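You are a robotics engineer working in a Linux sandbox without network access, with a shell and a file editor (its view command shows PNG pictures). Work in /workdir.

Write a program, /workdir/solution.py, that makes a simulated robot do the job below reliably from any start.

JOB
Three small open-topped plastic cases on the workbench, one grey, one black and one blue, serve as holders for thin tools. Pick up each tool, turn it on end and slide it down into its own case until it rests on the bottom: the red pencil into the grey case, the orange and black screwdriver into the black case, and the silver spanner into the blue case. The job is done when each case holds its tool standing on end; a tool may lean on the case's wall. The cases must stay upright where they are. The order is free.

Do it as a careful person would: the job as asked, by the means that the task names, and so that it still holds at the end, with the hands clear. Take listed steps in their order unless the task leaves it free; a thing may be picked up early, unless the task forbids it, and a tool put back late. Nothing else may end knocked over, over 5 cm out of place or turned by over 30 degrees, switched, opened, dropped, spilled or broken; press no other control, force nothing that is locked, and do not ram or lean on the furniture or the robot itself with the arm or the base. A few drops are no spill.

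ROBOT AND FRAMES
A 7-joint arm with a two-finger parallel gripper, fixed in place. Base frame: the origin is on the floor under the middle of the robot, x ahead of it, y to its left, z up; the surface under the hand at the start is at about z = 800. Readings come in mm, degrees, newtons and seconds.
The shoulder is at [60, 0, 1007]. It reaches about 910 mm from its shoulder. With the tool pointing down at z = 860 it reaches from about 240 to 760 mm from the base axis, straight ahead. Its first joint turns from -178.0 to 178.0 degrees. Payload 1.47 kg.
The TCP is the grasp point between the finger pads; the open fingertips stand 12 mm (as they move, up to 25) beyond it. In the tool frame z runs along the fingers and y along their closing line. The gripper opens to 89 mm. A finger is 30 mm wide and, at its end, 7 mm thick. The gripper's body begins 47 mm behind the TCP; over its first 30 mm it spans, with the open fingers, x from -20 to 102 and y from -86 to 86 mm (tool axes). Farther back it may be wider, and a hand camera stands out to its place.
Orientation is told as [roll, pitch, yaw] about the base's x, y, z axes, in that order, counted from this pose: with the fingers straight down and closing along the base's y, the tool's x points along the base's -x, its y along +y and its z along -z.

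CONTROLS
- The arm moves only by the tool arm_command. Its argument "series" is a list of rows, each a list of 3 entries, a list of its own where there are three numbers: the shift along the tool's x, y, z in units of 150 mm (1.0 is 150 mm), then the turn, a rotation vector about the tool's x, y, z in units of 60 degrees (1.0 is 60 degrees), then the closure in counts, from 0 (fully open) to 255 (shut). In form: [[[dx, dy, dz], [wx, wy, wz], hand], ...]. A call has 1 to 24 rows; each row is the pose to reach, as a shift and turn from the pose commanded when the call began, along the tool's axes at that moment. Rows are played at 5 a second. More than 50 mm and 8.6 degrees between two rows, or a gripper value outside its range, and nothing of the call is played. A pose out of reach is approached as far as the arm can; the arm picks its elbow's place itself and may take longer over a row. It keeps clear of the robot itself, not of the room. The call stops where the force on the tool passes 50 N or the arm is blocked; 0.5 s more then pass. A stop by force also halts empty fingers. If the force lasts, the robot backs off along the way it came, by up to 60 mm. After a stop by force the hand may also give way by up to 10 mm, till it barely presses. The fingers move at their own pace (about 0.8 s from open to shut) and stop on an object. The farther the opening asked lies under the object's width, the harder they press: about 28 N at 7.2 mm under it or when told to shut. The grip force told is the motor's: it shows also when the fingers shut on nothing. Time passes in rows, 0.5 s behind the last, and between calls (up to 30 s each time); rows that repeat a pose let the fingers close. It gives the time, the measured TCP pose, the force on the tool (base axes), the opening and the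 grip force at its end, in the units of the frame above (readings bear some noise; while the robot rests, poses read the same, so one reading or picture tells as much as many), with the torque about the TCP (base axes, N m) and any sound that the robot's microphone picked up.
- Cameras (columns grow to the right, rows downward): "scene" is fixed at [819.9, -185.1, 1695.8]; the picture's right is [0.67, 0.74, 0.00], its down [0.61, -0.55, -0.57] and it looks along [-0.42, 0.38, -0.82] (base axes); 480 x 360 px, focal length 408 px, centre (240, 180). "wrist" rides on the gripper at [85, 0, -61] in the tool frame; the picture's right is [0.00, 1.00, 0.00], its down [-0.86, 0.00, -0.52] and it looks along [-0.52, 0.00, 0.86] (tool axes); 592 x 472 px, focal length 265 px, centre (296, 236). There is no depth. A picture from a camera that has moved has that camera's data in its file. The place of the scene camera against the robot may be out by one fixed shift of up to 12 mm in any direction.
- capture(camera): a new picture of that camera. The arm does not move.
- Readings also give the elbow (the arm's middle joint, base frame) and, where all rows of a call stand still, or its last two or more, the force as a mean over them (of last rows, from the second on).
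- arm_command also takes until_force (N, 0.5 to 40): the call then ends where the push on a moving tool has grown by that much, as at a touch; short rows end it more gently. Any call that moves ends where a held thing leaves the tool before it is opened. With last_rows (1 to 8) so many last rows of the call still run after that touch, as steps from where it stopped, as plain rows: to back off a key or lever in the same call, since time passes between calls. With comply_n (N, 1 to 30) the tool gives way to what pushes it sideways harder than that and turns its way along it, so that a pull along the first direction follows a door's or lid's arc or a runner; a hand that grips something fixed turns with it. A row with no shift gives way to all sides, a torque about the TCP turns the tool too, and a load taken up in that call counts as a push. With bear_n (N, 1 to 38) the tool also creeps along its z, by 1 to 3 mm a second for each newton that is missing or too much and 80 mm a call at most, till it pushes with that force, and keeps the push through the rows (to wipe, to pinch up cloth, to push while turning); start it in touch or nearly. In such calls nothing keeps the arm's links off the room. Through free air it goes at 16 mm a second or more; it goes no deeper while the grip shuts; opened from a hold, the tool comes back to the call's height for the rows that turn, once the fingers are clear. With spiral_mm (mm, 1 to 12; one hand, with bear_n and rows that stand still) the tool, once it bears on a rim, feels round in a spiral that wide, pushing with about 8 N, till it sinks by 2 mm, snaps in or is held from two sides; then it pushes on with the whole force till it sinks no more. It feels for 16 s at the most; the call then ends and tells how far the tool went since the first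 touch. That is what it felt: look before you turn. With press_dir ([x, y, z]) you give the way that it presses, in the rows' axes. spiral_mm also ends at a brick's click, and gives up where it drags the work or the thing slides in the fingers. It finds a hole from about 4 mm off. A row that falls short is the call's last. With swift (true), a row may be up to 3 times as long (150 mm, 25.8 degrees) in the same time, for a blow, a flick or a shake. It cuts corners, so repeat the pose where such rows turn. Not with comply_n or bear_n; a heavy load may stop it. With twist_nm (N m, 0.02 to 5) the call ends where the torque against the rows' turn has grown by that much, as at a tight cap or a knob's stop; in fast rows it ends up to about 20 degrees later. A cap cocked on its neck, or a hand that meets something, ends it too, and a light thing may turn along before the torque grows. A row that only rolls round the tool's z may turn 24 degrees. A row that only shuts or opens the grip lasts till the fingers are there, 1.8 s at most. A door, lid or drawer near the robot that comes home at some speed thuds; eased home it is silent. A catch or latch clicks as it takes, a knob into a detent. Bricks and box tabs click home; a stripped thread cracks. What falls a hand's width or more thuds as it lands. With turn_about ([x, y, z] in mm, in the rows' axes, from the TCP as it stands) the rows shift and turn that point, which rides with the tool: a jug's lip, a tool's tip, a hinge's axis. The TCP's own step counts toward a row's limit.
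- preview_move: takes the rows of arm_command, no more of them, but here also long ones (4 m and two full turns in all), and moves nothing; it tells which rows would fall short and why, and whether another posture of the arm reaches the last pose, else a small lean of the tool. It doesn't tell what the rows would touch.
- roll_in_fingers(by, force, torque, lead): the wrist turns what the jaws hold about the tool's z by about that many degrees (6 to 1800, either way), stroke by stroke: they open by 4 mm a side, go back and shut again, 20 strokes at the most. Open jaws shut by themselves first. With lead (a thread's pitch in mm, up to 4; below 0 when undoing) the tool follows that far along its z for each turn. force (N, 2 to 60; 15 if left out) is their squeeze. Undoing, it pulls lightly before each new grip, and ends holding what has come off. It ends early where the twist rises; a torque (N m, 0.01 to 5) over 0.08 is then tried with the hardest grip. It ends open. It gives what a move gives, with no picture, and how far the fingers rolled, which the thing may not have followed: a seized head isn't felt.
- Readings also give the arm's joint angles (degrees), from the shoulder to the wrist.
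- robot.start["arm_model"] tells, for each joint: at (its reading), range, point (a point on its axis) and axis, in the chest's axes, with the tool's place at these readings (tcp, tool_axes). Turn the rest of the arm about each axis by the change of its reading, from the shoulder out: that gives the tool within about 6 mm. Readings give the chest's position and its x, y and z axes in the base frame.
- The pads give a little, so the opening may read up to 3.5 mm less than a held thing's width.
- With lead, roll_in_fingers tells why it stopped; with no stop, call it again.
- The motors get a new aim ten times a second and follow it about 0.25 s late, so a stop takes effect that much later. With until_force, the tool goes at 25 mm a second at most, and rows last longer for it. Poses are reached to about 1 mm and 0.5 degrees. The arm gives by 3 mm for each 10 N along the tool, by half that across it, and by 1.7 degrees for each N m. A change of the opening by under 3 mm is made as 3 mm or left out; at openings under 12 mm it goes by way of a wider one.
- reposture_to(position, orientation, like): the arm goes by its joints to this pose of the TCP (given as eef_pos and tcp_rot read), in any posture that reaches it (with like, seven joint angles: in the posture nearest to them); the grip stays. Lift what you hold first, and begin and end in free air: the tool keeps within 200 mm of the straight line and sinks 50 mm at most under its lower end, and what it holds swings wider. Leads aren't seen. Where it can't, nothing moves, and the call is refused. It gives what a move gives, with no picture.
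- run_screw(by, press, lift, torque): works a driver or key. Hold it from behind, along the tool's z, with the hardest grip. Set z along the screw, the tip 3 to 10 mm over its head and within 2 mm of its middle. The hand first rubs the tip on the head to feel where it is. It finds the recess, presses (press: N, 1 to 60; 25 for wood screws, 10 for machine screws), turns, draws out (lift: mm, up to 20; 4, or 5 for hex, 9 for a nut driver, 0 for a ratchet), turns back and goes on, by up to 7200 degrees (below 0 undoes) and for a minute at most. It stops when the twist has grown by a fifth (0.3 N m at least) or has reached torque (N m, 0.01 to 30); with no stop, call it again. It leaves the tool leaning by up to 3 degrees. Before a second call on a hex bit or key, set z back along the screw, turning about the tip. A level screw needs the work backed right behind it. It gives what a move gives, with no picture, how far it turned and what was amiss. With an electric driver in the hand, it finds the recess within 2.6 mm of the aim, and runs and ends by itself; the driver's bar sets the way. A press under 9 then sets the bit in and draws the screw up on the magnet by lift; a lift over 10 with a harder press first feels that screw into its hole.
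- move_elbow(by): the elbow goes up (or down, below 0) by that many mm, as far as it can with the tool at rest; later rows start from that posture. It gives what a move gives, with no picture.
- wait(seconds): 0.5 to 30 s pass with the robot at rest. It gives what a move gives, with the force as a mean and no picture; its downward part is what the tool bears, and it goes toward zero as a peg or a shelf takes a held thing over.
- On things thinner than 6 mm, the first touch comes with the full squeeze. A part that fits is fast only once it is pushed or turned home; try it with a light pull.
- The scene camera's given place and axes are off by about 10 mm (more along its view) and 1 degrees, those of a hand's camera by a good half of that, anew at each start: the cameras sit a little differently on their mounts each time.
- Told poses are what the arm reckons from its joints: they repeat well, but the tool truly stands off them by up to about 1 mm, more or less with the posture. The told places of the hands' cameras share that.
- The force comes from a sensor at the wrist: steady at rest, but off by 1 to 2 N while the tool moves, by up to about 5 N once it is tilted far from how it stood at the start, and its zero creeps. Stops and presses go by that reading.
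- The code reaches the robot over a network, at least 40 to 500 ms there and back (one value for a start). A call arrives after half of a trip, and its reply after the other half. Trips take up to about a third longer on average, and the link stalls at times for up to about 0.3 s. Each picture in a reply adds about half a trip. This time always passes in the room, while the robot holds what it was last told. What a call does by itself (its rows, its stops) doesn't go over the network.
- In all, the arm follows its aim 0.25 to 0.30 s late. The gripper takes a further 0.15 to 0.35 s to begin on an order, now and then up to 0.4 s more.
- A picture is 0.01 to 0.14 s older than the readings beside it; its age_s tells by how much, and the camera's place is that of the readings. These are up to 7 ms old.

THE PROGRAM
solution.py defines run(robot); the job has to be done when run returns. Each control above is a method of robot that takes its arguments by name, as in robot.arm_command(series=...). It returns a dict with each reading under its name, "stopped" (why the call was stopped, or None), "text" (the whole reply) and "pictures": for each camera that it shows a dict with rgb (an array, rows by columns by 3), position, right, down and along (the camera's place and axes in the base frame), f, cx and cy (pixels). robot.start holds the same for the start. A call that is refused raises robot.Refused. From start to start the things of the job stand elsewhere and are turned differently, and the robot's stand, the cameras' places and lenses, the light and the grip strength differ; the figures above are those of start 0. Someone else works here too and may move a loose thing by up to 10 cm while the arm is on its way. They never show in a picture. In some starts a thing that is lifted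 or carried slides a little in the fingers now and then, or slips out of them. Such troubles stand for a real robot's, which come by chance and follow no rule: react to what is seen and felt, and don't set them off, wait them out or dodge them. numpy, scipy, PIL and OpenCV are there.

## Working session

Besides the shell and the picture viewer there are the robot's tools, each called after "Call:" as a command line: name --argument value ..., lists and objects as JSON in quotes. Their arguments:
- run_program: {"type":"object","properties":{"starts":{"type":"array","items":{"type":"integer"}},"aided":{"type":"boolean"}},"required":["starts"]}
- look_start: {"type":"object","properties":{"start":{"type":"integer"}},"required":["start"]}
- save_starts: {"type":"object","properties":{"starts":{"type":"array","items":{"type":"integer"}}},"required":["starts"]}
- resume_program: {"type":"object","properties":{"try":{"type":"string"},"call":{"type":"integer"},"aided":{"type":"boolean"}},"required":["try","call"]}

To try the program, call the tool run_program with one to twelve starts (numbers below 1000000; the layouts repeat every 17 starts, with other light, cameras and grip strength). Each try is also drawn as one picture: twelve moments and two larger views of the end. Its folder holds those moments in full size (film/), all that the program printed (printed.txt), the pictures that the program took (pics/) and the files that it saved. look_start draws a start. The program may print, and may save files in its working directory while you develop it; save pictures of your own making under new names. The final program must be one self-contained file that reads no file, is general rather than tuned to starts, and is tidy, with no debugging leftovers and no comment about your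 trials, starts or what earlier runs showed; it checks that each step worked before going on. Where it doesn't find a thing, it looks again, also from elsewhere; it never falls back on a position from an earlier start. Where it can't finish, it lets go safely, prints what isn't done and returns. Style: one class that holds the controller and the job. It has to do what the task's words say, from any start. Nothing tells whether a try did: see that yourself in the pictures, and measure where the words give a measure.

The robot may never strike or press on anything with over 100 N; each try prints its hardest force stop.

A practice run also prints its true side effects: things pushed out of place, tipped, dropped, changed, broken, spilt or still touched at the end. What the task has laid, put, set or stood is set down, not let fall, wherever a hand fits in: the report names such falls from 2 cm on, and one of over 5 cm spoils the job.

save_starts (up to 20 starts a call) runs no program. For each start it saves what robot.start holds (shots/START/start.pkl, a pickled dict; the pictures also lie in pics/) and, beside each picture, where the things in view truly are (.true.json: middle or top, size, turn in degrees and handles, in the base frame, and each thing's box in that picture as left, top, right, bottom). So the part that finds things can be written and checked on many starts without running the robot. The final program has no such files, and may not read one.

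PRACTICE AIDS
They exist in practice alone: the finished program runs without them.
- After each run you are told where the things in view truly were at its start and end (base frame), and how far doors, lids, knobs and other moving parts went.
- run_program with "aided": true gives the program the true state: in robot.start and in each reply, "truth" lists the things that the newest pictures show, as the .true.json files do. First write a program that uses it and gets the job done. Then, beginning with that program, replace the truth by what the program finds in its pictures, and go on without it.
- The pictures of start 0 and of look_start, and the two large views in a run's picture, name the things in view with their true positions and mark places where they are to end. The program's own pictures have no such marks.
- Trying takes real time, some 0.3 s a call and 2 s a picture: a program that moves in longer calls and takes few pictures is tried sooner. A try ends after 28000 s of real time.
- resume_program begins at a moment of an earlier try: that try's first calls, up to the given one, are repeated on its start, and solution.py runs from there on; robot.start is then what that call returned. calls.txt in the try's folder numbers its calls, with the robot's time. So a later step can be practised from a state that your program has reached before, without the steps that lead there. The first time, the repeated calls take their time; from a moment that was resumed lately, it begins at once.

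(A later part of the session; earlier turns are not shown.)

View /workdir/runs/019_start211/film.png

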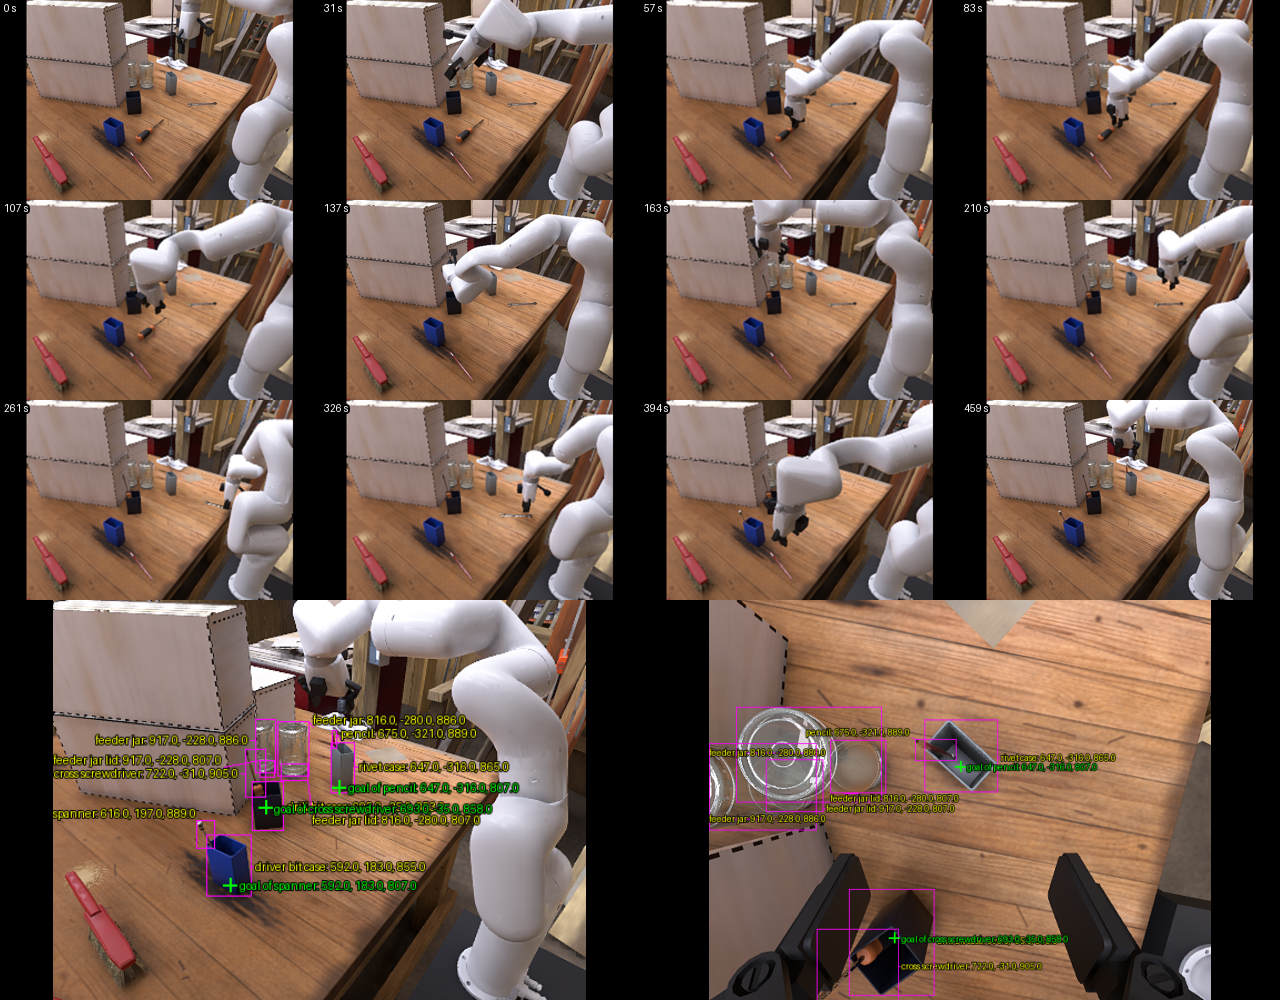

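```bash
cd /workdir; ls -la solution.py runs/019_start211; find runs/019_start211 -name '*.py' | xargs -r md5sum; sed -n 1,420p solution.py
```

```text
-rw-r--r-- 1 agent agent 81032 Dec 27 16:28 solution.py

runs/019_start211:
total 1752
drwxr-xr-x   4 agent agent    4096 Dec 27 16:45 .
drwxr-xr-x 128 agent agent    4096 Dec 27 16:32 ..
-rw-r--r--   1 agent agent    5591 Jan  1  1970 calls.txt
drwxr-xr-x   2 agent agent    4096 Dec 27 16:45 film
-rw-r--r--   1 agent agent 1682166 Jan  1  1970 film.png
drwxr-xr-x   2 agent agent    4096 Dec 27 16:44 pics
-rw-r--r--   1 agent agent     465 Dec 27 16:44 printed.txt
-rw-r--r--   1 agent agent   81032 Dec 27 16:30 solution.py
5177792d955ef187737a8a21ee23a6b6  runs/019_start211/solution.py
"""Stand the pencil, the screwdriver and the spanner on end in their cases.

Each tool is taken from above near one end, the hand is turned level so that the tool hangs
upright, and the tool is lowered into its case until it touches the bottom. Things are found
with the wrist camera, which is first calibrated on the grain of the bench.
Units are mm, degrees and newtons; places are in the robot's base frame.
"""
import contextlib
import functools
import itertools
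import warnings

import cv2
import numpy as np
from scipy import ndimage, optimize, spatial
from scipy.spatial.transform import Rotation

UP = np.array([0.0, 0.0, 1.0])
HAND_DOWN = np.diag([-1.0, 1.0, -1.0])
BENCH = 800.0
FULL_OPENING = 88.8
FINGER_REACH = 25.0
FINGER_WIDTH = 30.0

CASE_OF = {"pencil": "grey", "screwdriver": "black", "spanner": "blue"}

# Outer size of each case: across, along, height.
CASES = {"grey": (44, 75, 131), "black": (71, 75, 106), "blue": (47, 75, 111)}
CASE_WALL = 3.0
CASE_FLOOR = 4.0

# Places along a tool are counted from its middle towards its head (point or open jaw).
# On the bench its axis is axis_z high at the middle and dips towards the head.
# Heft is the cost of having to carry it past a filled case, and swing the most that it droops in the hand.
# A grip has: its place, the end that goes down (+1 is the head), the width between the fingers,
# the section of what goes into the case (half the flat part, corner radius) and a cost.
# Holds (place, width) serve only to shift a tool that lies too awkwardly for its grips.
# Seen and outline are the least scores on the bench: of colours and edges together, and of edges alone.
# Patterns are bands of colour seen from above: from, to, half widths at both ends, strength.
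# Paint gives tell-tale colours, with bands that show them or must not: from, to, height, weight.
TOOLS = {
    "pencil": dict(
        length=173, width=8, height=8, axis_z=4, dip=0, balance=0, heft=0, swing=20,
        seen=0.85, outline=0.24,
        holds=[(-70, 7.5), (-35, 7.5), (0, 7.5), (35, 7.5), (68, 7.5)],
        grips=[dict(at=62, down=-1, width=7.5, section=(0, 4), cost=0),
               dict(at=-62, down=1, width=7.5, section=(0, 4), cost=0)],
        pattern=dict(red=[(-86, -76, 3.5, 3.5, 0.4), (-62, 73, 3.8, 3.8, 1)],
                     shiny=[(-76, -62, 3, 3, 0.8)]),
        paint=dict(red=[(-83, -78, 3, 0.15), (-58, 0, 3, 0.075), (0, 70, 3, 0.075),
                        (-125, -90, 0, -0.15), (88, 125, 0, -0.15)])),
    "screwdriver": dict(
        length=204, width=34, height=31, axis_z=13.5, dip=2, balance=-40, heft=7, swing=35,
        seen=1.28, outline=0.4,
        holds=[(-78, 33), (-52, 33), (22, 6), (48, 6), (74, 6)],
        grips=[dict(at=at, down=-1, width=6, section=(0, 18), cost=(at - 30) / 7) for at in (30, 41, 52)],
        pattern=dict(orange=[(-104, -88, 10, 16, 0.7), (-25, 0, 12, 13, 0.7)],
                     neutral=[(-88, -48, 16, 16, 1), (-48, -25, 16, 12, 1), (0, 101, 3, 3, 0.9)]),
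        paint=dict(warm=[(-17, -5, 12, 0.3), (-62, -31, 15, -0.3)],
                   neutral=[(84, 97, 0, 0.15), (106, 122, 0, -0.15)])),
    "spanner": dict(
        length=174, width=30, height=9, axis_z=4, dip=0, balance=10, heft=1, swing=45,
        seen=1.15, outline=0.36,
        holds=[(-76, 21), (-43, 13), (-20, 13.3), (10, 15), (40, 18), (73, 29)],
        grips=[dict(at=40, down=-1, width=18, section=(8, 4.5), cost=9),
               dict(at=-43, down=1, width=13, section=(12, 3.5), cost=0)],
        pattern=dict(neutral=[(-88, -82, 4, 10, 1), (-82, -72, 10.5, 10.5, 1), (-72, -66, 10, 6.5, 1),
                              (-66, 20, 5.5, 6, 1), (20, 60, 6, 7.5, 1), (60, 70, 7.5, 14.5, 1),
                              (70, 84, 14.5, 12, 1), (-83, -71, 6, 6, 0.3), (69, 87, 6.5, 6.5, 0.1)],
                     orange=[], red=[]),
        paint=dict(neutral=[(-60, 60, 2, 0.05)])),
    "spanner on edge": dict(
        length=174, width=12, axis_z=14, dip=0, seen=1.5,
        pattern=dict(neutral=[(-87, -68, 5, 5, 1), (-68, 64, 3.2, 3.2, 1), (64, 86, 4.5, 4.5, 1)],
                     orange=[], red=[])),
}

# Spheres (x, y, z, radius) in the tool frame that cover the gripper, its camera and the wrist.
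HAND_SPHERES = np.array(
    [(0, y, -55, 23) for y in (-30, 0, 30)] + [(0, y, -92, 32) for y in (-25, 25)]
    + [(0, 0, -128, 44), (0, 0, -170, 47), (0, 0, -215, 49), (0, 0, -260, 51)]
    + [(-38, 0, -100, 30), (86, 0, -66, 24), (55, 0, -100, 15)], float)
MAST = np.array([-90.0, 170.0])  # the post on the robot's stand

HOP = np.array([50, 40, 50, 40, 50, 40, 100])  # largest turn of each joint in one move
SPARE_OPENING = 22.0  # how much wider than the tool the fingers come down
HOVER = 70.0  # height over the grip for the last look at a tool
LIFT = 110.0  # height to which a tool is lifted before it is carried
ABOVE_RIM = 40.0  # height of a tool's foot over its case before it goes in
LEAN = 7.0  # angle at which a tool is left leaning
RETREAT = 70.0  # how far the hand draws back from a standing tool
ATTEMPTS = 6  # for one tool in a row
ROUNDS = 2  # over the tools that are left
BLOCKED = 1000.0  # cost from which a plan is impossible

# Least scores at which a thing counts as seen.
HINT = 0.45
CASE_SEEN = 0.55
PATTERN_SEEN = 0.62
SEAT_SEEN = 0.42
LENGTH_SEEN = 1.5  # least length of a tool that has to show in the opening of its case

# Stations of the hand for looking over the bench: angle from the way to the cases, distance
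# from the shoulder, height, turn of the camera's side from outward, and tilt of the fingers.
SWEEPS = ([(0, 400, 340, 110, 0), (-27, 460, 350, 0, 37), (-3, 500, 310, 0, 44), (21, 460, 350, 0, 37)],
          [(48, 450, 300, -30, 25), (14, 520, 300, 0, 25), (-20, 520, 300, 0, 25), (-54, 450, 300, 30, 25)])

# Grid on which the free ground is noted.
MAP_ORIGIN = np.array([-500.0, -1100.0])
MAP_CELL = 5.0
MAP_SHAPE = (440, 340)


# ---------------------------------------------------------------- geometry

def heading(angle):
    """Level unit vector(s) at this angle from the x axis."""
    a = np.radians(angle)
    return np.stack([np.cos(a), np.sin(a), np.zeros_like(a)], -1)


def bearing(vector):
    return np.degrees(np.arctan2(vector[1], vector[0]))


def wrap(angle, period=360.0):
    return (angle + period / 2) % period - period / 2


def turn(vector):
    """Rotation matrix of a rotation vector in degrees."""
    return Rotation.from_rotvec(vector, degrees=True).as_matrix()


def hand_frame(azimuth, tilt):
    """Tool axes with the camera's side towards azimuth and the fingers raised that way by tilt."""
    c, s = np.cos(np.radians(tilt)), np.sin(np.radians(tilt))
    x, z = heading(azimuth) * c + UP * s, heading(azimuth) * s - UP * c
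    return np.column_stack([x, np.cross(z, x), z])


def footprint(place, size):
    """Corners of a rectangle of this size at place = (x, y, yaw)."""
    u, v = heading(place[2])[:2] * size[0] / 2, heading(place[2] + 90)[:2] * size[1] / 2
    return np.asarray(place[:2]) + np.array([u + v, v - u, -u - v, u - v])


def box_distance(points, place, size, top):
    """Distance of points from an upright box whose top is at this height."""
    offset = points[..., :2] - np.asarray(place[:2])
    gaps = np.stack([np.abs(offset @ heading(place[2])[:2]) - size[0] / 2,
                     np.abs(offset @ heading(place[2] + 90)[:2]) - size[1] / 2,
                     points[..., 2] - top], -1)
    return np.linalg.norm(np.maximum(gaps, 0), axis=-1) + np.minimum(gaps.max(-1), 0)


def outline_distance(points, corners):
    """Level distance of points from a convex outline; below zero inside of it."""
    sides = np.roll(corners, -1, 0) - corners
    offsets = points[..., None, :2] - corners
    return ((sides[:, 1] * offsets[..., 0] - sides[:, 0] * offsets[..., 1]) / np.linalg.norm(sides, axis=1)).max(-1)


def tool_axis(name, places):
    """Points along the axis of a tool that lies at each place."""
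    along = np.linspace(-0.5, 0.5, 11)[:, None] * TOOLS[name]["length"]
    return (places * [1, 1, 0] + UP * BENCH)[..., None, :] + along * heading(places[..., 2:])


def finger_tip(opening):
    """How far the fingertips stand beyond the TCP at this opening."""
    return FINGER_REACH - 55 + np.sqrt(55 ** 2 - (opening / 2 - 9) ** 2)


def finger_spheres(opening):
    """Spheres in the tool frame that cover the fingers and their links at this opening."""
    half, tip = opening / 2, finger_tip(opening)
    one_side = [(x, half + y, tip - back, r) for x in (-9, 9)
                for y, back, r in ((4, 7, 7), (6, 22, 9), (12, 40, 12))]
    one_side += [(0, half + 22, tip - 56, 17), (0, 42 + 0.6 * half, -45, 18)]
    return np.array([(x, side * y, z, r) for x, y, z, r in one_side for side in (-1, 1)])


def shortfall(value, wanted):
    """Cost of a value that lies under the wanted one: 0 at or above it, 1 at zero."""
    return (np.maximum(wanted - value, 0) / wanted) ** 2


# ---------------------------------------------------------------- pictures
# A view is a dict with rgb, the camera's place and axes (columns: right, down, along), its
# focal length and centre, and a mask of the pixels that the hand does not cover.

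def make_view(picture):
    return dict(rgb=np.asarray(picture["rgb"]), place=np.array(picture["position"], float),
                axes=np.column_stack([picture["right"], picture["down"], picture["along"]]),
                focal=picture["f"], centre=np.array([picture["cx"], picture["cy"]]) - 0.5,
                open=np.ones(np.shape(picture["rgb"])[:2], np.uint8))


def remounted(view, error):
    """The view with its camera shifted and turned on its mount by error (own axes)."""
    return dict(view, place=view["place"] + view["axes"] @ error[:3], axes=view["axes"] @ turn(error[3:]))


def project(view, points):
    """Pixels and depths of points; what lies behind the camera lands far outside the picture."""
    local = (points - view["place"]) @ view["axes"]
    depth = np.maximum(local[..., 2], 1e-3)
    return np.clip(view["centre"] + view["focal"] * local[..., :2] / depth[..., None], -9000, 9000), depth


def back_project(view, pixels, height):
    """Points at this height that show at the pixels."""
    rays = (np.asarray(pixels) - view["centre"]) / view["focal"]
    rays = np.concatenate([rays, np.ones_like(rays[..., :1])], -1) @ view["axes"].T
    return view["place"] + rays * (height - view["place"][2]) / np.minimum(rays[..., 2:], -1e-3)


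def sample(image, pixels):
    """Values of an image at a two-dimensional array of pixels; zero outside of it."""
    return cv2.remap(image, np.float32(pixels), None, cv2.INTER_LINEAR)


def grid(origin, cell, shape, height):
    x, y = np.meshgrid(origin[0] + cell * np.arange(shape[1]), origin[1] + cell * np.arange(shape[0]))
    return np.stack([x, y, np.full(x.shape, height)], -1)


def top_view(view, points, reach=950):
    """The picture laid out on a level grid of points, and where that shows something."""
    pixels, _ = project(view, points)
    seen = sample(view["open"] * 255, pixels) == 255
    return sample(view["rgb"], pixels), seen & (np.linalg.norm(points - view["place"], axis=-1) < reach)


def grain_features(view):
    """Distinct spots of the bench: their pixels, their places and their descriptors."""
    cell = max(view["place"][2] - BENCH, 250) / view["focal"]
    origin = back_project(view, view["centre"], BENCH)[:2] - 320 * cell
    image, seen = top_view(view, grid(origin, cell, (640, 640), BENCH), reach=2.2 * cell * view["focal"])
    grey = np.log(cv2.cvtColor(image, cv2.COLOR_RGB2GRAY) + np.float32(10))
    grey = np.uint8(np.clip(128 + 500 * (grey - cv2.GaussianBlur(grey, (0, 0), 10)), 0, 255))
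    keys, descriptors = cv2.SIFT_create(2500, contrastThreshold=0.01).detectAndCompute(
        grey, cv2.erode(np.uint8(seen), np.ones((13, 13), np.uint8)))
    places = np.array([[*(origin + cell * (np.array(k.pt) - 0.25)), BENCH] for k in keys]).reshape(-1, 3)
    return project(view, places)[0], places, descriptors


def match_features(first, second, gate):
    """Pixels of the spots that two views share, among those that lie within gate of each other."""
    if min(len(first[1]), len(second[1])) < 2:
        return np.zeros((0, 2)), np.zeros((0, 2))
    near = np.uint8(spatial.distance.cdist(first[1], second[1]) < gate)
    pairs = [(m[0].queryIdx, m[0].trainIdx) for m in cv2.BFMatcher().knnMatch(first[2], second[2], 2, mask=near)
             if len(m) == 2 and m[0].distance < 0.75 * m[1].distance]
    pairs = np.array(pairs, int).reshape(-1, 2)
    return first[0][pairs[:, 0]], second[0][pairs[:, 1]]


def calibrate(views):
    """Mounting error of the camera that makes the views agree, and how many spots then do."""
    features = [grain_features(view) for view in views]
    matches = [(i, j, *match_features(features[i], features[j], 70))
               for i, j in itertools.combinations(range(len(views)), 2)]

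    def mismatch(guess):
        moved = [remounted(view, guess) for view in views]
        return np.vstack([project(moved[j], back_project(moved[i], a, BENCH))[0] - b
                          for i, j, a, b in matches])

    def residuals(guess):
        return np.concatenate([mismatch(guess).ravel(), guess / [8, 8, 8, 1, 1, 1]])

    guess = np.zeros(6)
    for scale in (8, 2, 0.6):
        guess = optimize.least_squares(residuals, guess, loss="cauchy", f_scale=scale).x
    return guess, int((np.linalg.norm(mismatch(guess), axis=1) < 1.5).sum())


def hide_hand(view):
    """Mark the pixels that the gripper covers in a view of the wrist camera."""
    position, frame, opening = view["hand"]
    view["open"] = np.ones_like(view["open"])
    half = opening / 2
    tip = finger_tip(opening) + 1
    blocks = [((-17, 17), (side * (half - 1), side * (half + 9)), (tip - 45, tip)) for side in (-1, 1)]
    blocks += [((-17, 17), (side * (half + 3), side * (half + 16)), (tip - 50, tip - 12)) for side in (-1, 1)]
    blocks += [((-17, 17), (side * (half + 3), side * (half + 32)), (-55, tip - 38)) for side in (-1, 1)]
    blocks += [((-17, 17), (side * (half + 10), side * (half + 52)), (-55, -36)) for side in (-1, 1)]
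    blocks.append(((-20, 20), (-56, 56), (-55, -45)))
    for block in blocks:
        pixels, _ = project(view, position + np.array(list(itertools.product(*block))) @ frame.T)
        cv2.fillConvexPoly(view["open"], cv2.convexHull(np.int32(np.round(pixels))), 0)


def ramp(value, low, high):
    return np.clip((value - low) / (high - low), 0, 1)


def colour_maps(view):
    """How much each pixel looks like each colour, judged against the wood of the bench."""
    smooth = cv2.GaussianBlur(np.float32(view["rgb"]), (0, 0), 0.6)
    logs = np.log(smooth + 8)
    red, yellow, light = logs[..., 0] - logs[..., 1], logs[..., 1] - logs[..., 2], logs.mean(-1)
    wood = (np.abs(red - 0.37) < 0.15) & (np.abs(yellow - 0.42) < 0.25) & (view["open"] > 0)
    wood_red, wood_yellow = (float(np.median(np.append(c[wood], 0.37))) for c in (red, yellow))
    weight = np.float32(wood) + 1e-3
    light -= cv2.blur(light * weight, (121, 121)) / cv2.blur(weight, (121, 121))
    coolness = wood_red + wood_yellow - red - yellow
    blue = ramp(coolness, 1.15, 1.5)
    neutral = ramp(coolness, 0.14, 0.46) * (1 - blue)
    dark = ramp(light, -0.5, -1.1)
    return dict(blue=blue, neutral=neutral, black=neutral * dark, grey=neutral * (1 - dark),
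                shiny=neutral * ramp(light, -0.3, 0.2), warm=ramp(smooth[..., 0] - smooth[..., 2], 25, 55),
                red=ramp(red - wood_red - yellow + wood_yellow, 0.1, 0.6) * ramp(red, 0.1, 0.3),
                orange=ramp(red - wood_red, 0.08, 0.3) * ramp(yellow - wood_yellow, -0.15, 0))


def edge_field(view, blur):
    """Strength and direction of the edges in a picture, as vectors at twice the gradient's angle."""
    logs = np.log(np.float32(view["rgb"]) + 15)
    logs = cv2.GaussianBlur(2.5 * logs - 1.5 * logs.mean(-1, keepdims=True), (0, 0), blur)
    down, right = np.gradient(logs * np.float32(blur), axis=(0, 1))
    energy = cv2.GaussianBlur((right ** 2 + down ** 2).sum(-1), (0, 0), 1.5 * blur) + 0.08 ** 2
    field = np.dstack([(right ** 2 - down ** 2).sum(-1), 2 * (right * down).sum(-1)])
    return field * (view["open"] / energy)[..., None].astype(np.float32)


def studied(view):
    """The view with its maps of colours, brightness and edges (blurred and sharp)."""
    return dict(view, colours=colour_maps(view), light=np.log(np.float32(view["rgb"]).mean(-1) + 12),
                edges=[edge_field(view, blur) for blur in (2.0, 1.0)])


def edge_match(field, pixels, steps):
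    """How well edges run through the pixels along the steps."""
    value, (x, y) = sample(field, pixels), np.moveaxis(steps, -1, 0)
    return (value[..., 0] * (y * y - x * x) - value[..., 1] * 2 * x * y) / (x * x + y * y + 1e-9)


def lattice(*spans):
    """All combinations of values from -reach to reach, for spans of (reach, step)."""
    values = [step * np.arange(-round(reach / step), round(reach / step) + 1) for reach, step in spans]
    return np.stack(np.meshgrid(*values, indexing="ij"), -1).reshape(-1, len(spans))


def best_first(fits):
    """Pairs of a place and its score, ordered by the score."""
    return sorted(fits, key=lambda fit: -fit[1])


def climb(score, guess, steps, rounds=6):
    """The best place near the guess by a search in ever smaller steps, and its score."""
    moves = lattice(*[(step, step) for step in steps])
    for _ in range(rounds):
        scores = score(guess + moves)
        move = moves[np.argmax(scores)]
        guess, moves = guess + move, moves * (0.8 if move.any() else 0.5)
    return guess, scores.max()


# ---------------------------------------------------------------- finding the cases

def case_spots(name, views, centre, radius, count):
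    """Spots at which the views show an upright patch of the case's colour, best first."""
    height, cell = CASES[name][2], 8
    spots = grid(np.subtract(centre, radius), cell, (int(2 * radius / cell) + 1,) * 2, BENCH)
    inside = [(a, b, height) for a in (-14, 14) for b in (-14, 14)] + [(0, 0, height * 0.7), (0, 0, height * 0.4)]
    outside = [(a, b, height) for a, b in ((0, -58), (0, 58), (41, -41), (41, 41), (58, 0))] + [(-58, 0, 0)]
    total, seen = 0, 1
    for view in views:
        away = heading(bearing(np.moveaxis(spots - view["place"], -1, 0)))
        across = np.cross(UP, away)
        values = [sample(view["colours"][name], project(view, spots + a * away + b * across + c * UP)[0])
                  for a, b, c in inside + outside]
        visible = sample(view["open"], project(view, spots + UP * height)[0])
        total = total + visible * (np.mean(values[:len(inside)], 0) - np.mean(values[len(inside):], 0))
        seen = seen + visible
    score = total / seen
    peaks = score * (score == ndimage.maximum_filter(score, 7))
    order = np.argsort(-peaks, axis=None)[:count]
    return spots.reshape(-1, 3)[order[peaks.ravel()[order] > 0.4 * peaks.max()], :2]


def rim_points(name, places, inset):
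    """Points along the four sides of a case's rim, this far in from its outside, for each place."""
    a, b, height = np.multiply(CASES[name], [0.5, 0.5, 1]) - [inset, inset, 0]
    run, flat = np.linspace(-0.8, 0.8, 5), np.ones(5)
    x, y = a * np.r_[flat, -run, -flat, run], b * np.r_[run, flat, -run, -flat]
    middles = np.column_stack([places[:, :2], np.full(len(places), BENCH + height)])[:, None]
    return middles + x[:, None] * heading(places[:, 2:]) + y[:, None] * heading(places[:, 2:] + 90)


def case_score(name, views, places):
    """How well a light rim round an inside of the case's colour shows at each place."""
    rings = np.concatenate([rim_points(name, places, inset) for inset in (1.5, 7, -4)], 1)
    total, seen = 0, 0.3
    for view in views:
        rim, inside, outside = np.split(project(view, rings)[0], 3, 1)
        steps = np.gradient(rim.reshape(-1, 4, 5, 2), axis=2).reshape(rim.shape)
        light, colour = view["light"], view["colours"][name]
        ridge = np.tanh(4 * (sample(light, rim) - sample(light, inside)))
        contrast = sample(colour, inside) - 0.5 * sample(colour, outside)
        edges = edge_match(view["edges"][0], rim, steps)
        visible = sample(view["open"], inside) * sample(view["open"], outside)
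        total = total + ((0.4 * ridge + 0.5 * contrast + 0.2 * edges) * visible).mean(1)
        seen = seen + visible.mean()
    return total / seen


def fit_case(name, views, spot):
    """Best place of a case near a spot, and its score."""
    places = [*spot, 0] + lattice((24, 4), (24, 4), (90, 7.5))
    scores = case_score(name, views, places)
    return best_first(climb(lambda p: case_score(name, views, p), places[i], (2, 2, 4), 7)
                      for i in np.argsort(-scores)[:5])[0]


def find_case(name, views, centre, radius):
    """Likely places of a case within the radius of a centre, with scores, best first."""
```

Call:
run_program --starts '[216,217,218,219,220,221,222,223,224,225,226,227]'

```text
start 216: the program ran to its end; ended at 243 s after 122 calls; force stops 0; side effects: none; picture: runs/020_start216/film.png
truly, at the start (base frame, mm): pencil middle [333.0, 506.0, 804.0], turned 70.0 degrees; rivet case middle [664.0, 194.0, 865.0], turned -140.0 degrees; cross screwdriver middle [562.0, 312.0, 815.0], turned -25.0 degrees; drill bit case middle [486.0, 480.0, 853.0], turned -35.0 degrees; spanner middle [532.0, 123.0, 804.0], turned 142.0 degrees; driver bit case middle [626.0, 442.0, 855.0], turned 95.0 degrees
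truly, at the end (base frame, mm): pencil middle [692.0, 180.0, 890.0], turned 178.0 degrees; rivet case middle [665.0, 194.0, 865.0], turned -141.0 degrees; cross screwdriver middle [511.0, 485.0, 906.0], turned 11.0 degrees; drill bit case middle [486.0, 480.0, 853.0], turned -35.0 degrees; spanner middle [650.0, 457.0, 889.0], turned -129.0 degrees; driver bit case middle [626.0, 442.0, 855.0], turned 95.0 degrees; feeder jar middle [846.0, 379.0, 886.0], turned -135.0 degrees; feeder jar lid middle [846.0, 379.0, 807.0], turned -135.0 degrees
The pencil stands in the grey case.
The screwdriver stands in the black case.
The spanner stands in the blue case.

start 217: the program ran to its end; ended at 241 s after 121 calls; force stops 0; side effects: none; picture: runs/020_start217/film.png
truly, at the start (base frame, mm): pencil middle [210.0, 620.0, 804.0], turned -15.0 degrees; rivet case middle [634.0, 338.0, 865.0], turned -27.0 degrees; cross screwdriver middle [411.0, 414.0, 815.0], turned -25.0 degrees; drill bit case middle [421.0, 751.0, 853.0], turned -166.0 degrees; spanner middle [482.0, 272.0, 804.0], turned -121.0 degrees; driver bit case middle [474.0, 539.0, 855.0], turned -29.0 degrees
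truly, at the end (base frame, mm): pencil middle [655.0, 356.0, 889.0], turned 27.0 degrees; rivet case middle [634.0, 338.0, 865.0], turned -27.0 degrees; cross screwdriver middle [433.0, 775.0, 905.0], turned 62.0 degrees; drill bit case middle [421.0, 751.0, 853.0], turned -166.0 degrees; spanner middle [497.0, 552.0, 889.0], turned -156.0 degrees; driver bit case middle [474.0, 539.0, 855.0], turned -29.0 degrees; feeder jar middle [846.0, 521.0, 886.0], turned -135.0 degrees
The pencil stands in the grey case.
The screwdriver stands in the black case.
The spanner stands in the blue case.

start 218: the program ran to its end; ended at 242 s after 122 calls; force stops 0; side effects: none; picture: runs/020_start218/film.png
truly, at the start (base frame, mm): pencil middle [269.0, 624.0, 804.0], turned 128.0 degrees; rivet case middle [725.0, 417.0, 865.0], turned 156.0 degrees; cross screwdriver middle [276.0, 498.0, 815.0], turned -52.0 degrees; drill bit case middle [418.0, 572.0, 853.0], turned -124.0 degrees; spanner middle [487.0, 349.0, 804.0], turned 165.0 degrees; driver bit case middle [708.0, 541.0, 855.0], turned -128.0 degrees
truly, at the end (base frame, mm): pencil middle [724.0, 387.0, 890.0], turned 108.0 degrees; rivet case middle [725.0, 417.0, 865.0], turned 156.0 degrees; cross screwdriver middle [444.0, 575.0, 905.0], turned 7.0 degrees; drill bit case middle [418.0, 572.0, 853.0], turned -124.0 degrees; spanner middle [735.0, 534.0, 889.0], turned -171.0 degrees; driver bit case middle [708.0, 541.0, 855.0], turned -127.0 degrees
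The pencil stands in the grey case.
The screwdriver stands in the black case.
The spanner stands in the blue case.

start 219: the program ran to its end; ended at 266 s after 124 calls; force stops 0; side effects: none; picture: runs/020_start219/film.png
truly, at the start (base frame, mm): pencil middle [278.0, 622.0, 804.0], turned 22.0 degrees; rivet case middle [713.0, 354.0, 865.0], turned 96.0 degrees; cross screwdriver middle [390.0, 413.0, 815.0], turned -148.0 degrees; drill bit case middle [409.0, 726.0, 853.0], turned 89.0 degrees; spanner middle [577.0, 357.0, 804.0], turned 123.0 degrees; driver bit case middle [528.0, 629.0, 855.0], turned 178.0 degrees
truly, at the end (base frame, mm): pencil middle [739.0, 369.0, 890.0], turned -124.0 degrees; rivet case middle [713.0, 354.0, 865.0], turned 96.0 degrees; cross screwdriver middle [386.0, 744.0, 905.0], turned 133.0 degrees; drill bit case middle [408.0, 725.0, 853.0], turned 89.0 degrees; spanner middle [540.0, 657.0, 889.0], turned -140.0 degrees; driver bit case middle [528.0, 629.0, 855.0], turned 178.0 degrees; feeder jar middle [881.0, 556.0, 886.0], turned -135.0 degrees; feeder jar lid middle [881.0, 556.0, 807.0], turned -135.0 degrees
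The pencil stands in the grey case.
The screwdriver stands in the black case.
The spanner stands in the blue case.

start 220: the program ran to its end; ended at 263 s after 128 calls; force stops 0; side effects: none; picture: runs/020_start220/film.png
truly, at the start (base frame, mm): pencil middle [397.0, -175.0, 804.0], turned -176.0 degrees; rivet case middle [525.0, -512.0, 865.0], turned 175.0 degrees; cross screwdriver middle [352.0, -388.0, 815.0], turned -175.0 degrees; drill bit case middle [718.0, -147.0, 853.0], turned -169.0 degrees; spanner middle [372.0, -523.0, 804.0], turned -137.0 degrees; driver bit case middle [560.0, -278.0, 855.0], turned 96.0 degrees
truly, at the end (base frame, mm): pencil middle [534.0, -540.0, 890.0], turned -48.0 degrees; rivet case middle [525.0, -512.0, 865.0], turned 175.0 degrees; cross screwdriver middle [740.0, -163.0, 905.0], turned -33.0 degrees; drill bit case middle [718.0, -147.0, 853.0], turned -169.0 degrees; spanner middle [540.0, -296.0, 887.0], turned 17.0 degrees; driver bit case middle [559.0, -278.0, 855.0], turned 96.0 degrees; feeder jar middle [816.0, -680.0, 886.0], turned 180.0 degrees
The pencil stands in the grey case.
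The screwdriver stands in the black case.
The spanner stands in the blue case.

start 221: the program ran to its end; ended at 390 s after 208 calls; force stops 0; side effects: none; picture: runs/020_start221/film.png
truly, at the start (base frame, mm): pencil middle [508.0, 484.0, 804.0], turned 166.0 degrees; rivet case middle [660.0, -52.0, 865.0], turned -81.0 degrees; cross screwdriver middle [332.0, 336.0, 815.0], turned -38.0 degrees; drill bit case middle [484.0, 170.0, 853.0], turned -84.0 degrees; spanner middle [543.0, -61.0, 804.0], turned 77.0 degrees; driver bit case middle [614.0, 360.0, 855.0], turned -73.0 degrees
truly, at the end (base frame, mm): pencil middle [681.0, -39.0, 888.0], turned 45.0 degrees; rivet case middle [660.0, -52.0, 865.0], turned -81.0 degrees; cross screwdriver middle [491.0, 150.0, 905.0], turned -96.0 degrees; drill bit case middle [484.0, 170.0, 853.0], turned -84.0 degrees; spanner middle [643.0, 356.0, 889.0], turned 159.0 degrees; driver bit case middle [614.0, 360.0, 855.0], turned -73.0 degrees; feeder jar middle [766.0, -30.0, 886.0], turned 180.0 degrees; feeder jar middle [867.0, 22.0, 886.0], turned 180.0 degrees; feeder jar lid middle [766.0, -30.0, 807.0], turned 180.0 degrees; feeder jar lid middle [867.0, 22.0, 807.0], turned 180.0 degrees
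Setback with the screwdriver: it slipped out of the fingers.
Setback with the spanner: the fingers missed it.
Setback with the spanner: it slipped out of the fingers.
Setback with the spanner: it slipped out of the fingers.
The pencil stands in the grey case.
The screwdriver stands in the black case.
The spanner stands in the blue case.

start 222: the program ran to its end; ended at 259 s after 120 calls; force stops 0; side effects: none; picture: runs/020_start222/film.png
truly, at the start (base frame, mm): pencil middle [221.0, 506.0, 804.0], turned -90.0 degrees; rivet case middle [713.0, 418.0, 865.0], turned -155.0 degrees; cross screwdriver middle [503.0, 472.0, 815.0], turned 24.0 degrees; drill bit case middle [356.0, 605.0, 853.0], turned 37.0 degrees; spanner middle [590.0, 286.0, 804.0], turned 102.0 degrees; driver bit case middle [549.0, 663.0, 855.0], turned -130.0 degrees
truly, at the end (base frame, mm): pencil middle [736.0, 398.0, 890.0], turned -18.0 degrees; rivet case middle [714.0, 418.0, 865.0], turned -155.0 degrees; cross screwdriver middle [360.0, 632.0, 905.0], turned 84.0 degrees; drill bit case middle [356.0, 605.0, 853.0], turned 37.0 degrees; spanner middle [539.0, 688.0, 890.0], turned -84.0 degrees; driver bit case middle [549.0, 663.0, 855.0], turned -130.0 degrees; feeder jar middle [846.0, 520.0, 886.0], turned -135.0 degrees; feeder jar lid middle [846.0, 520.0, 807.0], turned -135.0 degrees; feeder jar middle [880.0, 629.0, 886.0], turned -135.0 degrees; feeder jar lid middle [880.0, 629.0, 807.0], turned -135.0 degrees
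The pencil stands in the grey case.
The screwdriver stands in the black case.
The spanner stands in the blue case.

start 223: the program ran to its end; ended at 299 s after 125 calls; force stops 0; side effects: none; picture: runs/020_start223/film.png
truly, at the start (base frame, mm): pencil middle [160.0, 552.0, 804.0], turned -10.0 degrees; rivet case middle [601.0, 455.0, 865.0], turned -153.0 degrees; cross screwdriver middle [247.0, 389.0, 815.0], turned -127.0 degrees; drill bit case middle [321.0, 696.0, 853.0], turned 93.0 degrees; spanner middle [469.0, 284.0, 804.0], turned 118.0 degrees; driver bit case middle [363.0, 530.0, 855.0], turned 133.0 degrees
truly, at the end (base frame, mm): pencil middle [600.0, 484.0, 889.0], turned -100.0 degrees; rivet case middle [602.0, 456.0, 865.0], turned -153.0 degrees; cross screwdriver middle [340.0, 715.0, 905.0], turned 47.0 degrees; drill bit case middle [321.0, 696.0, 853.0], turned 93.0 degrees; spanner middle [372.0, 556.0, 889.0], turned -95.0 degrees; driver bit case middle [363.0, 530.0, 855.0], turned 133.0 degrees; feeder jar middle [775.0, 450.0, 886.0], turned -135.0 degrees; feeder jar middle [810.0, 558.0, 886.0], turned -135.0 degrees; feeder jar lid middle [775.0, 450.0, 807.0], turned -135.0 degrees; feeder jar lid middle [810.0, 558.0, 807.0], turned -135.0 degrees
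The pencil stands in the grey case.
The screwdriver stands in the black case.
The spanner stands in the blue case.

start 224: the program ran to its end; ended at 293 s after 133 calls; force stops 0; side effects: none; picture: runs/020_start224/film.png
truly, at the start (base frame, mm): pencil middle [493.0, 101.0, 804.0], turned -103.0 degrees; rivet case middle [618.0, -333.0, 865.0], turned -26.0 degrees; cross screwdriver middle [379.0, 94.0, 815.0], turned -108.0 degrees; drill bit case middle [618.0, 110.0, 853.0], turned 68.0 degrees; spanner middle [338.0, -407.0, 804.0], turned -32.0 degrees; driver bit case middle [509.0, -135.0, 855.0], turned -71.0 degrees
truly, at the end (base frame, mm): pencil middle [640.0, -315.0, 890.0], turned 23.0 degrees; rivet case middle [618.0, -333.0, 865.0], turned -27.0 degrees; cross screwdriver middle [644.0, 121.0, 905.0], turned 30.0 degrees; drill bit case middle [618.0, 110.0, 853.0], turned 68.0 degrees; spanner middle [535.0, -142.0, 890.0], turned 173.0 degrees; driver bit case middle [509.0, -135.0, 855.0], turned -71.0 degrees; feeder jar middle [716.0, -380.0, 886.0], turned 180.0 degrees; feeder jar middle [817.0, -328.0, 886.0], turned 180.0 degrees; feeder jar lid middle [716.0, -380.0, 807.0], turned 180.0 degrees; feeder jar lid middle [817.0, -328.0, 807.0], turned 180.0 degrees; lower nuc lid middle [953.0, -74.0, 1056.0], turned -155.0 degrees; upper nuc box middle [953.0, -74.0, 1188.0], turned -155.0 degrees
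Setback with the screwdriver: it is no longer where it lay.
The pencil stands in the grey case.
The screwdriver stands in the black case.
The spanner stands in the blue case.

start 225: the program ran to its end; ended at 272 s after 138 calls; force stops 0; side effects: none; picture: runs/020_start225/film.png
truly, at the start (base frame, mm): pencil middle [293.0, 530.0, 804.0], turned 48.0 degrees; rivet case middle [573.0, 573.0, 865.0], turned -141.0 degrees; cross screwdriver middle [539.0, 267.0, 815.0], turned 50.0 degrees; drill bit case middle [493.0, 697.0, 853.0], turned 171.0 degrees; spanner middle [556.0, 405.0, 804.0], turned -115.0 degrees; driver bit case middle [679.0, 381.0, 855.0], turned -45.0 degrees
truly, at the end (base frame, mm): pencil middle [598.0, 559.0, 889.0], turned 174.0 degrees; rivet case middle [573.0, 573.0, 865.0], turned -141.0 degrees; cross screwdriver middle [514.0, 714.0, 906.0], turned 35.0 degrees; drill bit case middle [494.0, 697.0, 853.0], turned 170.0 degrees; spanner middle [706.0, 391.0, 890.0], turned 0.0 degrees; driver bit case middle [679.0, 381.0, 855.0], turned -45.0 degrees; feeder jar middle [846.0, 521.0, 886.0], turned -135.0 degrees
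Setback with the screwdriver: it is no longer where it lay.
The pencil stands in the grey case.
The screwdriver stands in the black case.
The spanner stands in the blue case.

start 226: the program ran to its end; ended at 324 s after 168 calls; force stops 0; side effects: none; picture: runs/020_start226/film.png
truly, at the start (base frame, mm): pencil middle [130.0, 648.0, 804.0], turned 22.0 degrees; rivet case middle [568.0, 388.0, 865.0], turned 158.0 degrees; cross screwdriver middle [287.0, 460.0, 815.0], turned -166.0 degrees; drill bit case middle [300.0, 815.0, 853.0], turned -25.0 degrees; spanner middle [425.0, 326.0, 804.0], turned 15.0 degrees; driver bit case middle [598.0, 625.0, 855.0], turned 75.0 degrees
truly, at the end (base frame, mm): pencil middle [585.0, 409.0, 889.0], turned 12.0 degrees; rivet case middle [568.0, 388.0, 865.0], turned 158.0 degrees; cross screwdriver middle [292.0, 840.0, 906.0], turned 109.0 degrees; drill bit case middle [300.0, 815.0, 853.0], turned -25.0 degrees; spanner middle [626.0, 630.0, 889.0], turned -146.0 degrees; driver bit case middle [598.0, 625.0, 855.0], turned 76.0 degrees; feeder jar middle [775.0, 591.0, 886.0], turned -135.0 degrees
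Setback with the screwdriver: it is no longer where it lay.
Setback with the spanner: it slipped out of the fingers.
The pencil stands in the grey case.
The screwdriver stands in the black case.
The spanner stands in the blue case.

start 227: the program ran to its end; ended at 259 s after 121 calls; force stops 0; side effects: none; picture: runs/020_start227/film.png
truly, at the start (base frame, mm): pencil middle [81.0, 512.0, 804.0], turned -98.0 degrees; rivet case middle [639.0, 426.0, 865.0], turned 11.0 degrees; cross screwdriver middle [288.0, 390.0, 815.0], turned -171.0 degrees; drill bit case middle [229.0, 658.0, 853.0], turned 154.0 degrees; spanner middle [527.0, 169.0, 804.0], turned 177.0 degrees; driver bit case middle [398.0, 504.0, 855.0], turned -161.0 degrees
truly, at the end (base frame, mm): pencil middle [655.0, 402.0, 889.0], turned 146.0 degrees; rivet case middle [639.0, 426.0, 865.0], turned 11.0 degrees; cross screwdriver middle [222.0, 683.0, 906.0], turned 103.0 degrees; drill bit case middle [229.0, 658.0, 853.0], turned 154.0 degrees; spanner middle [405.0, 531.0, 890.0], turned -107.0 degrees; driver bit case middle [398.0, 504.0, 855.0], turned -161.0 degrees
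The pencil stands in the grey case.
The screwdriver stands in the black case.
The spanner stands in the blue case.
```

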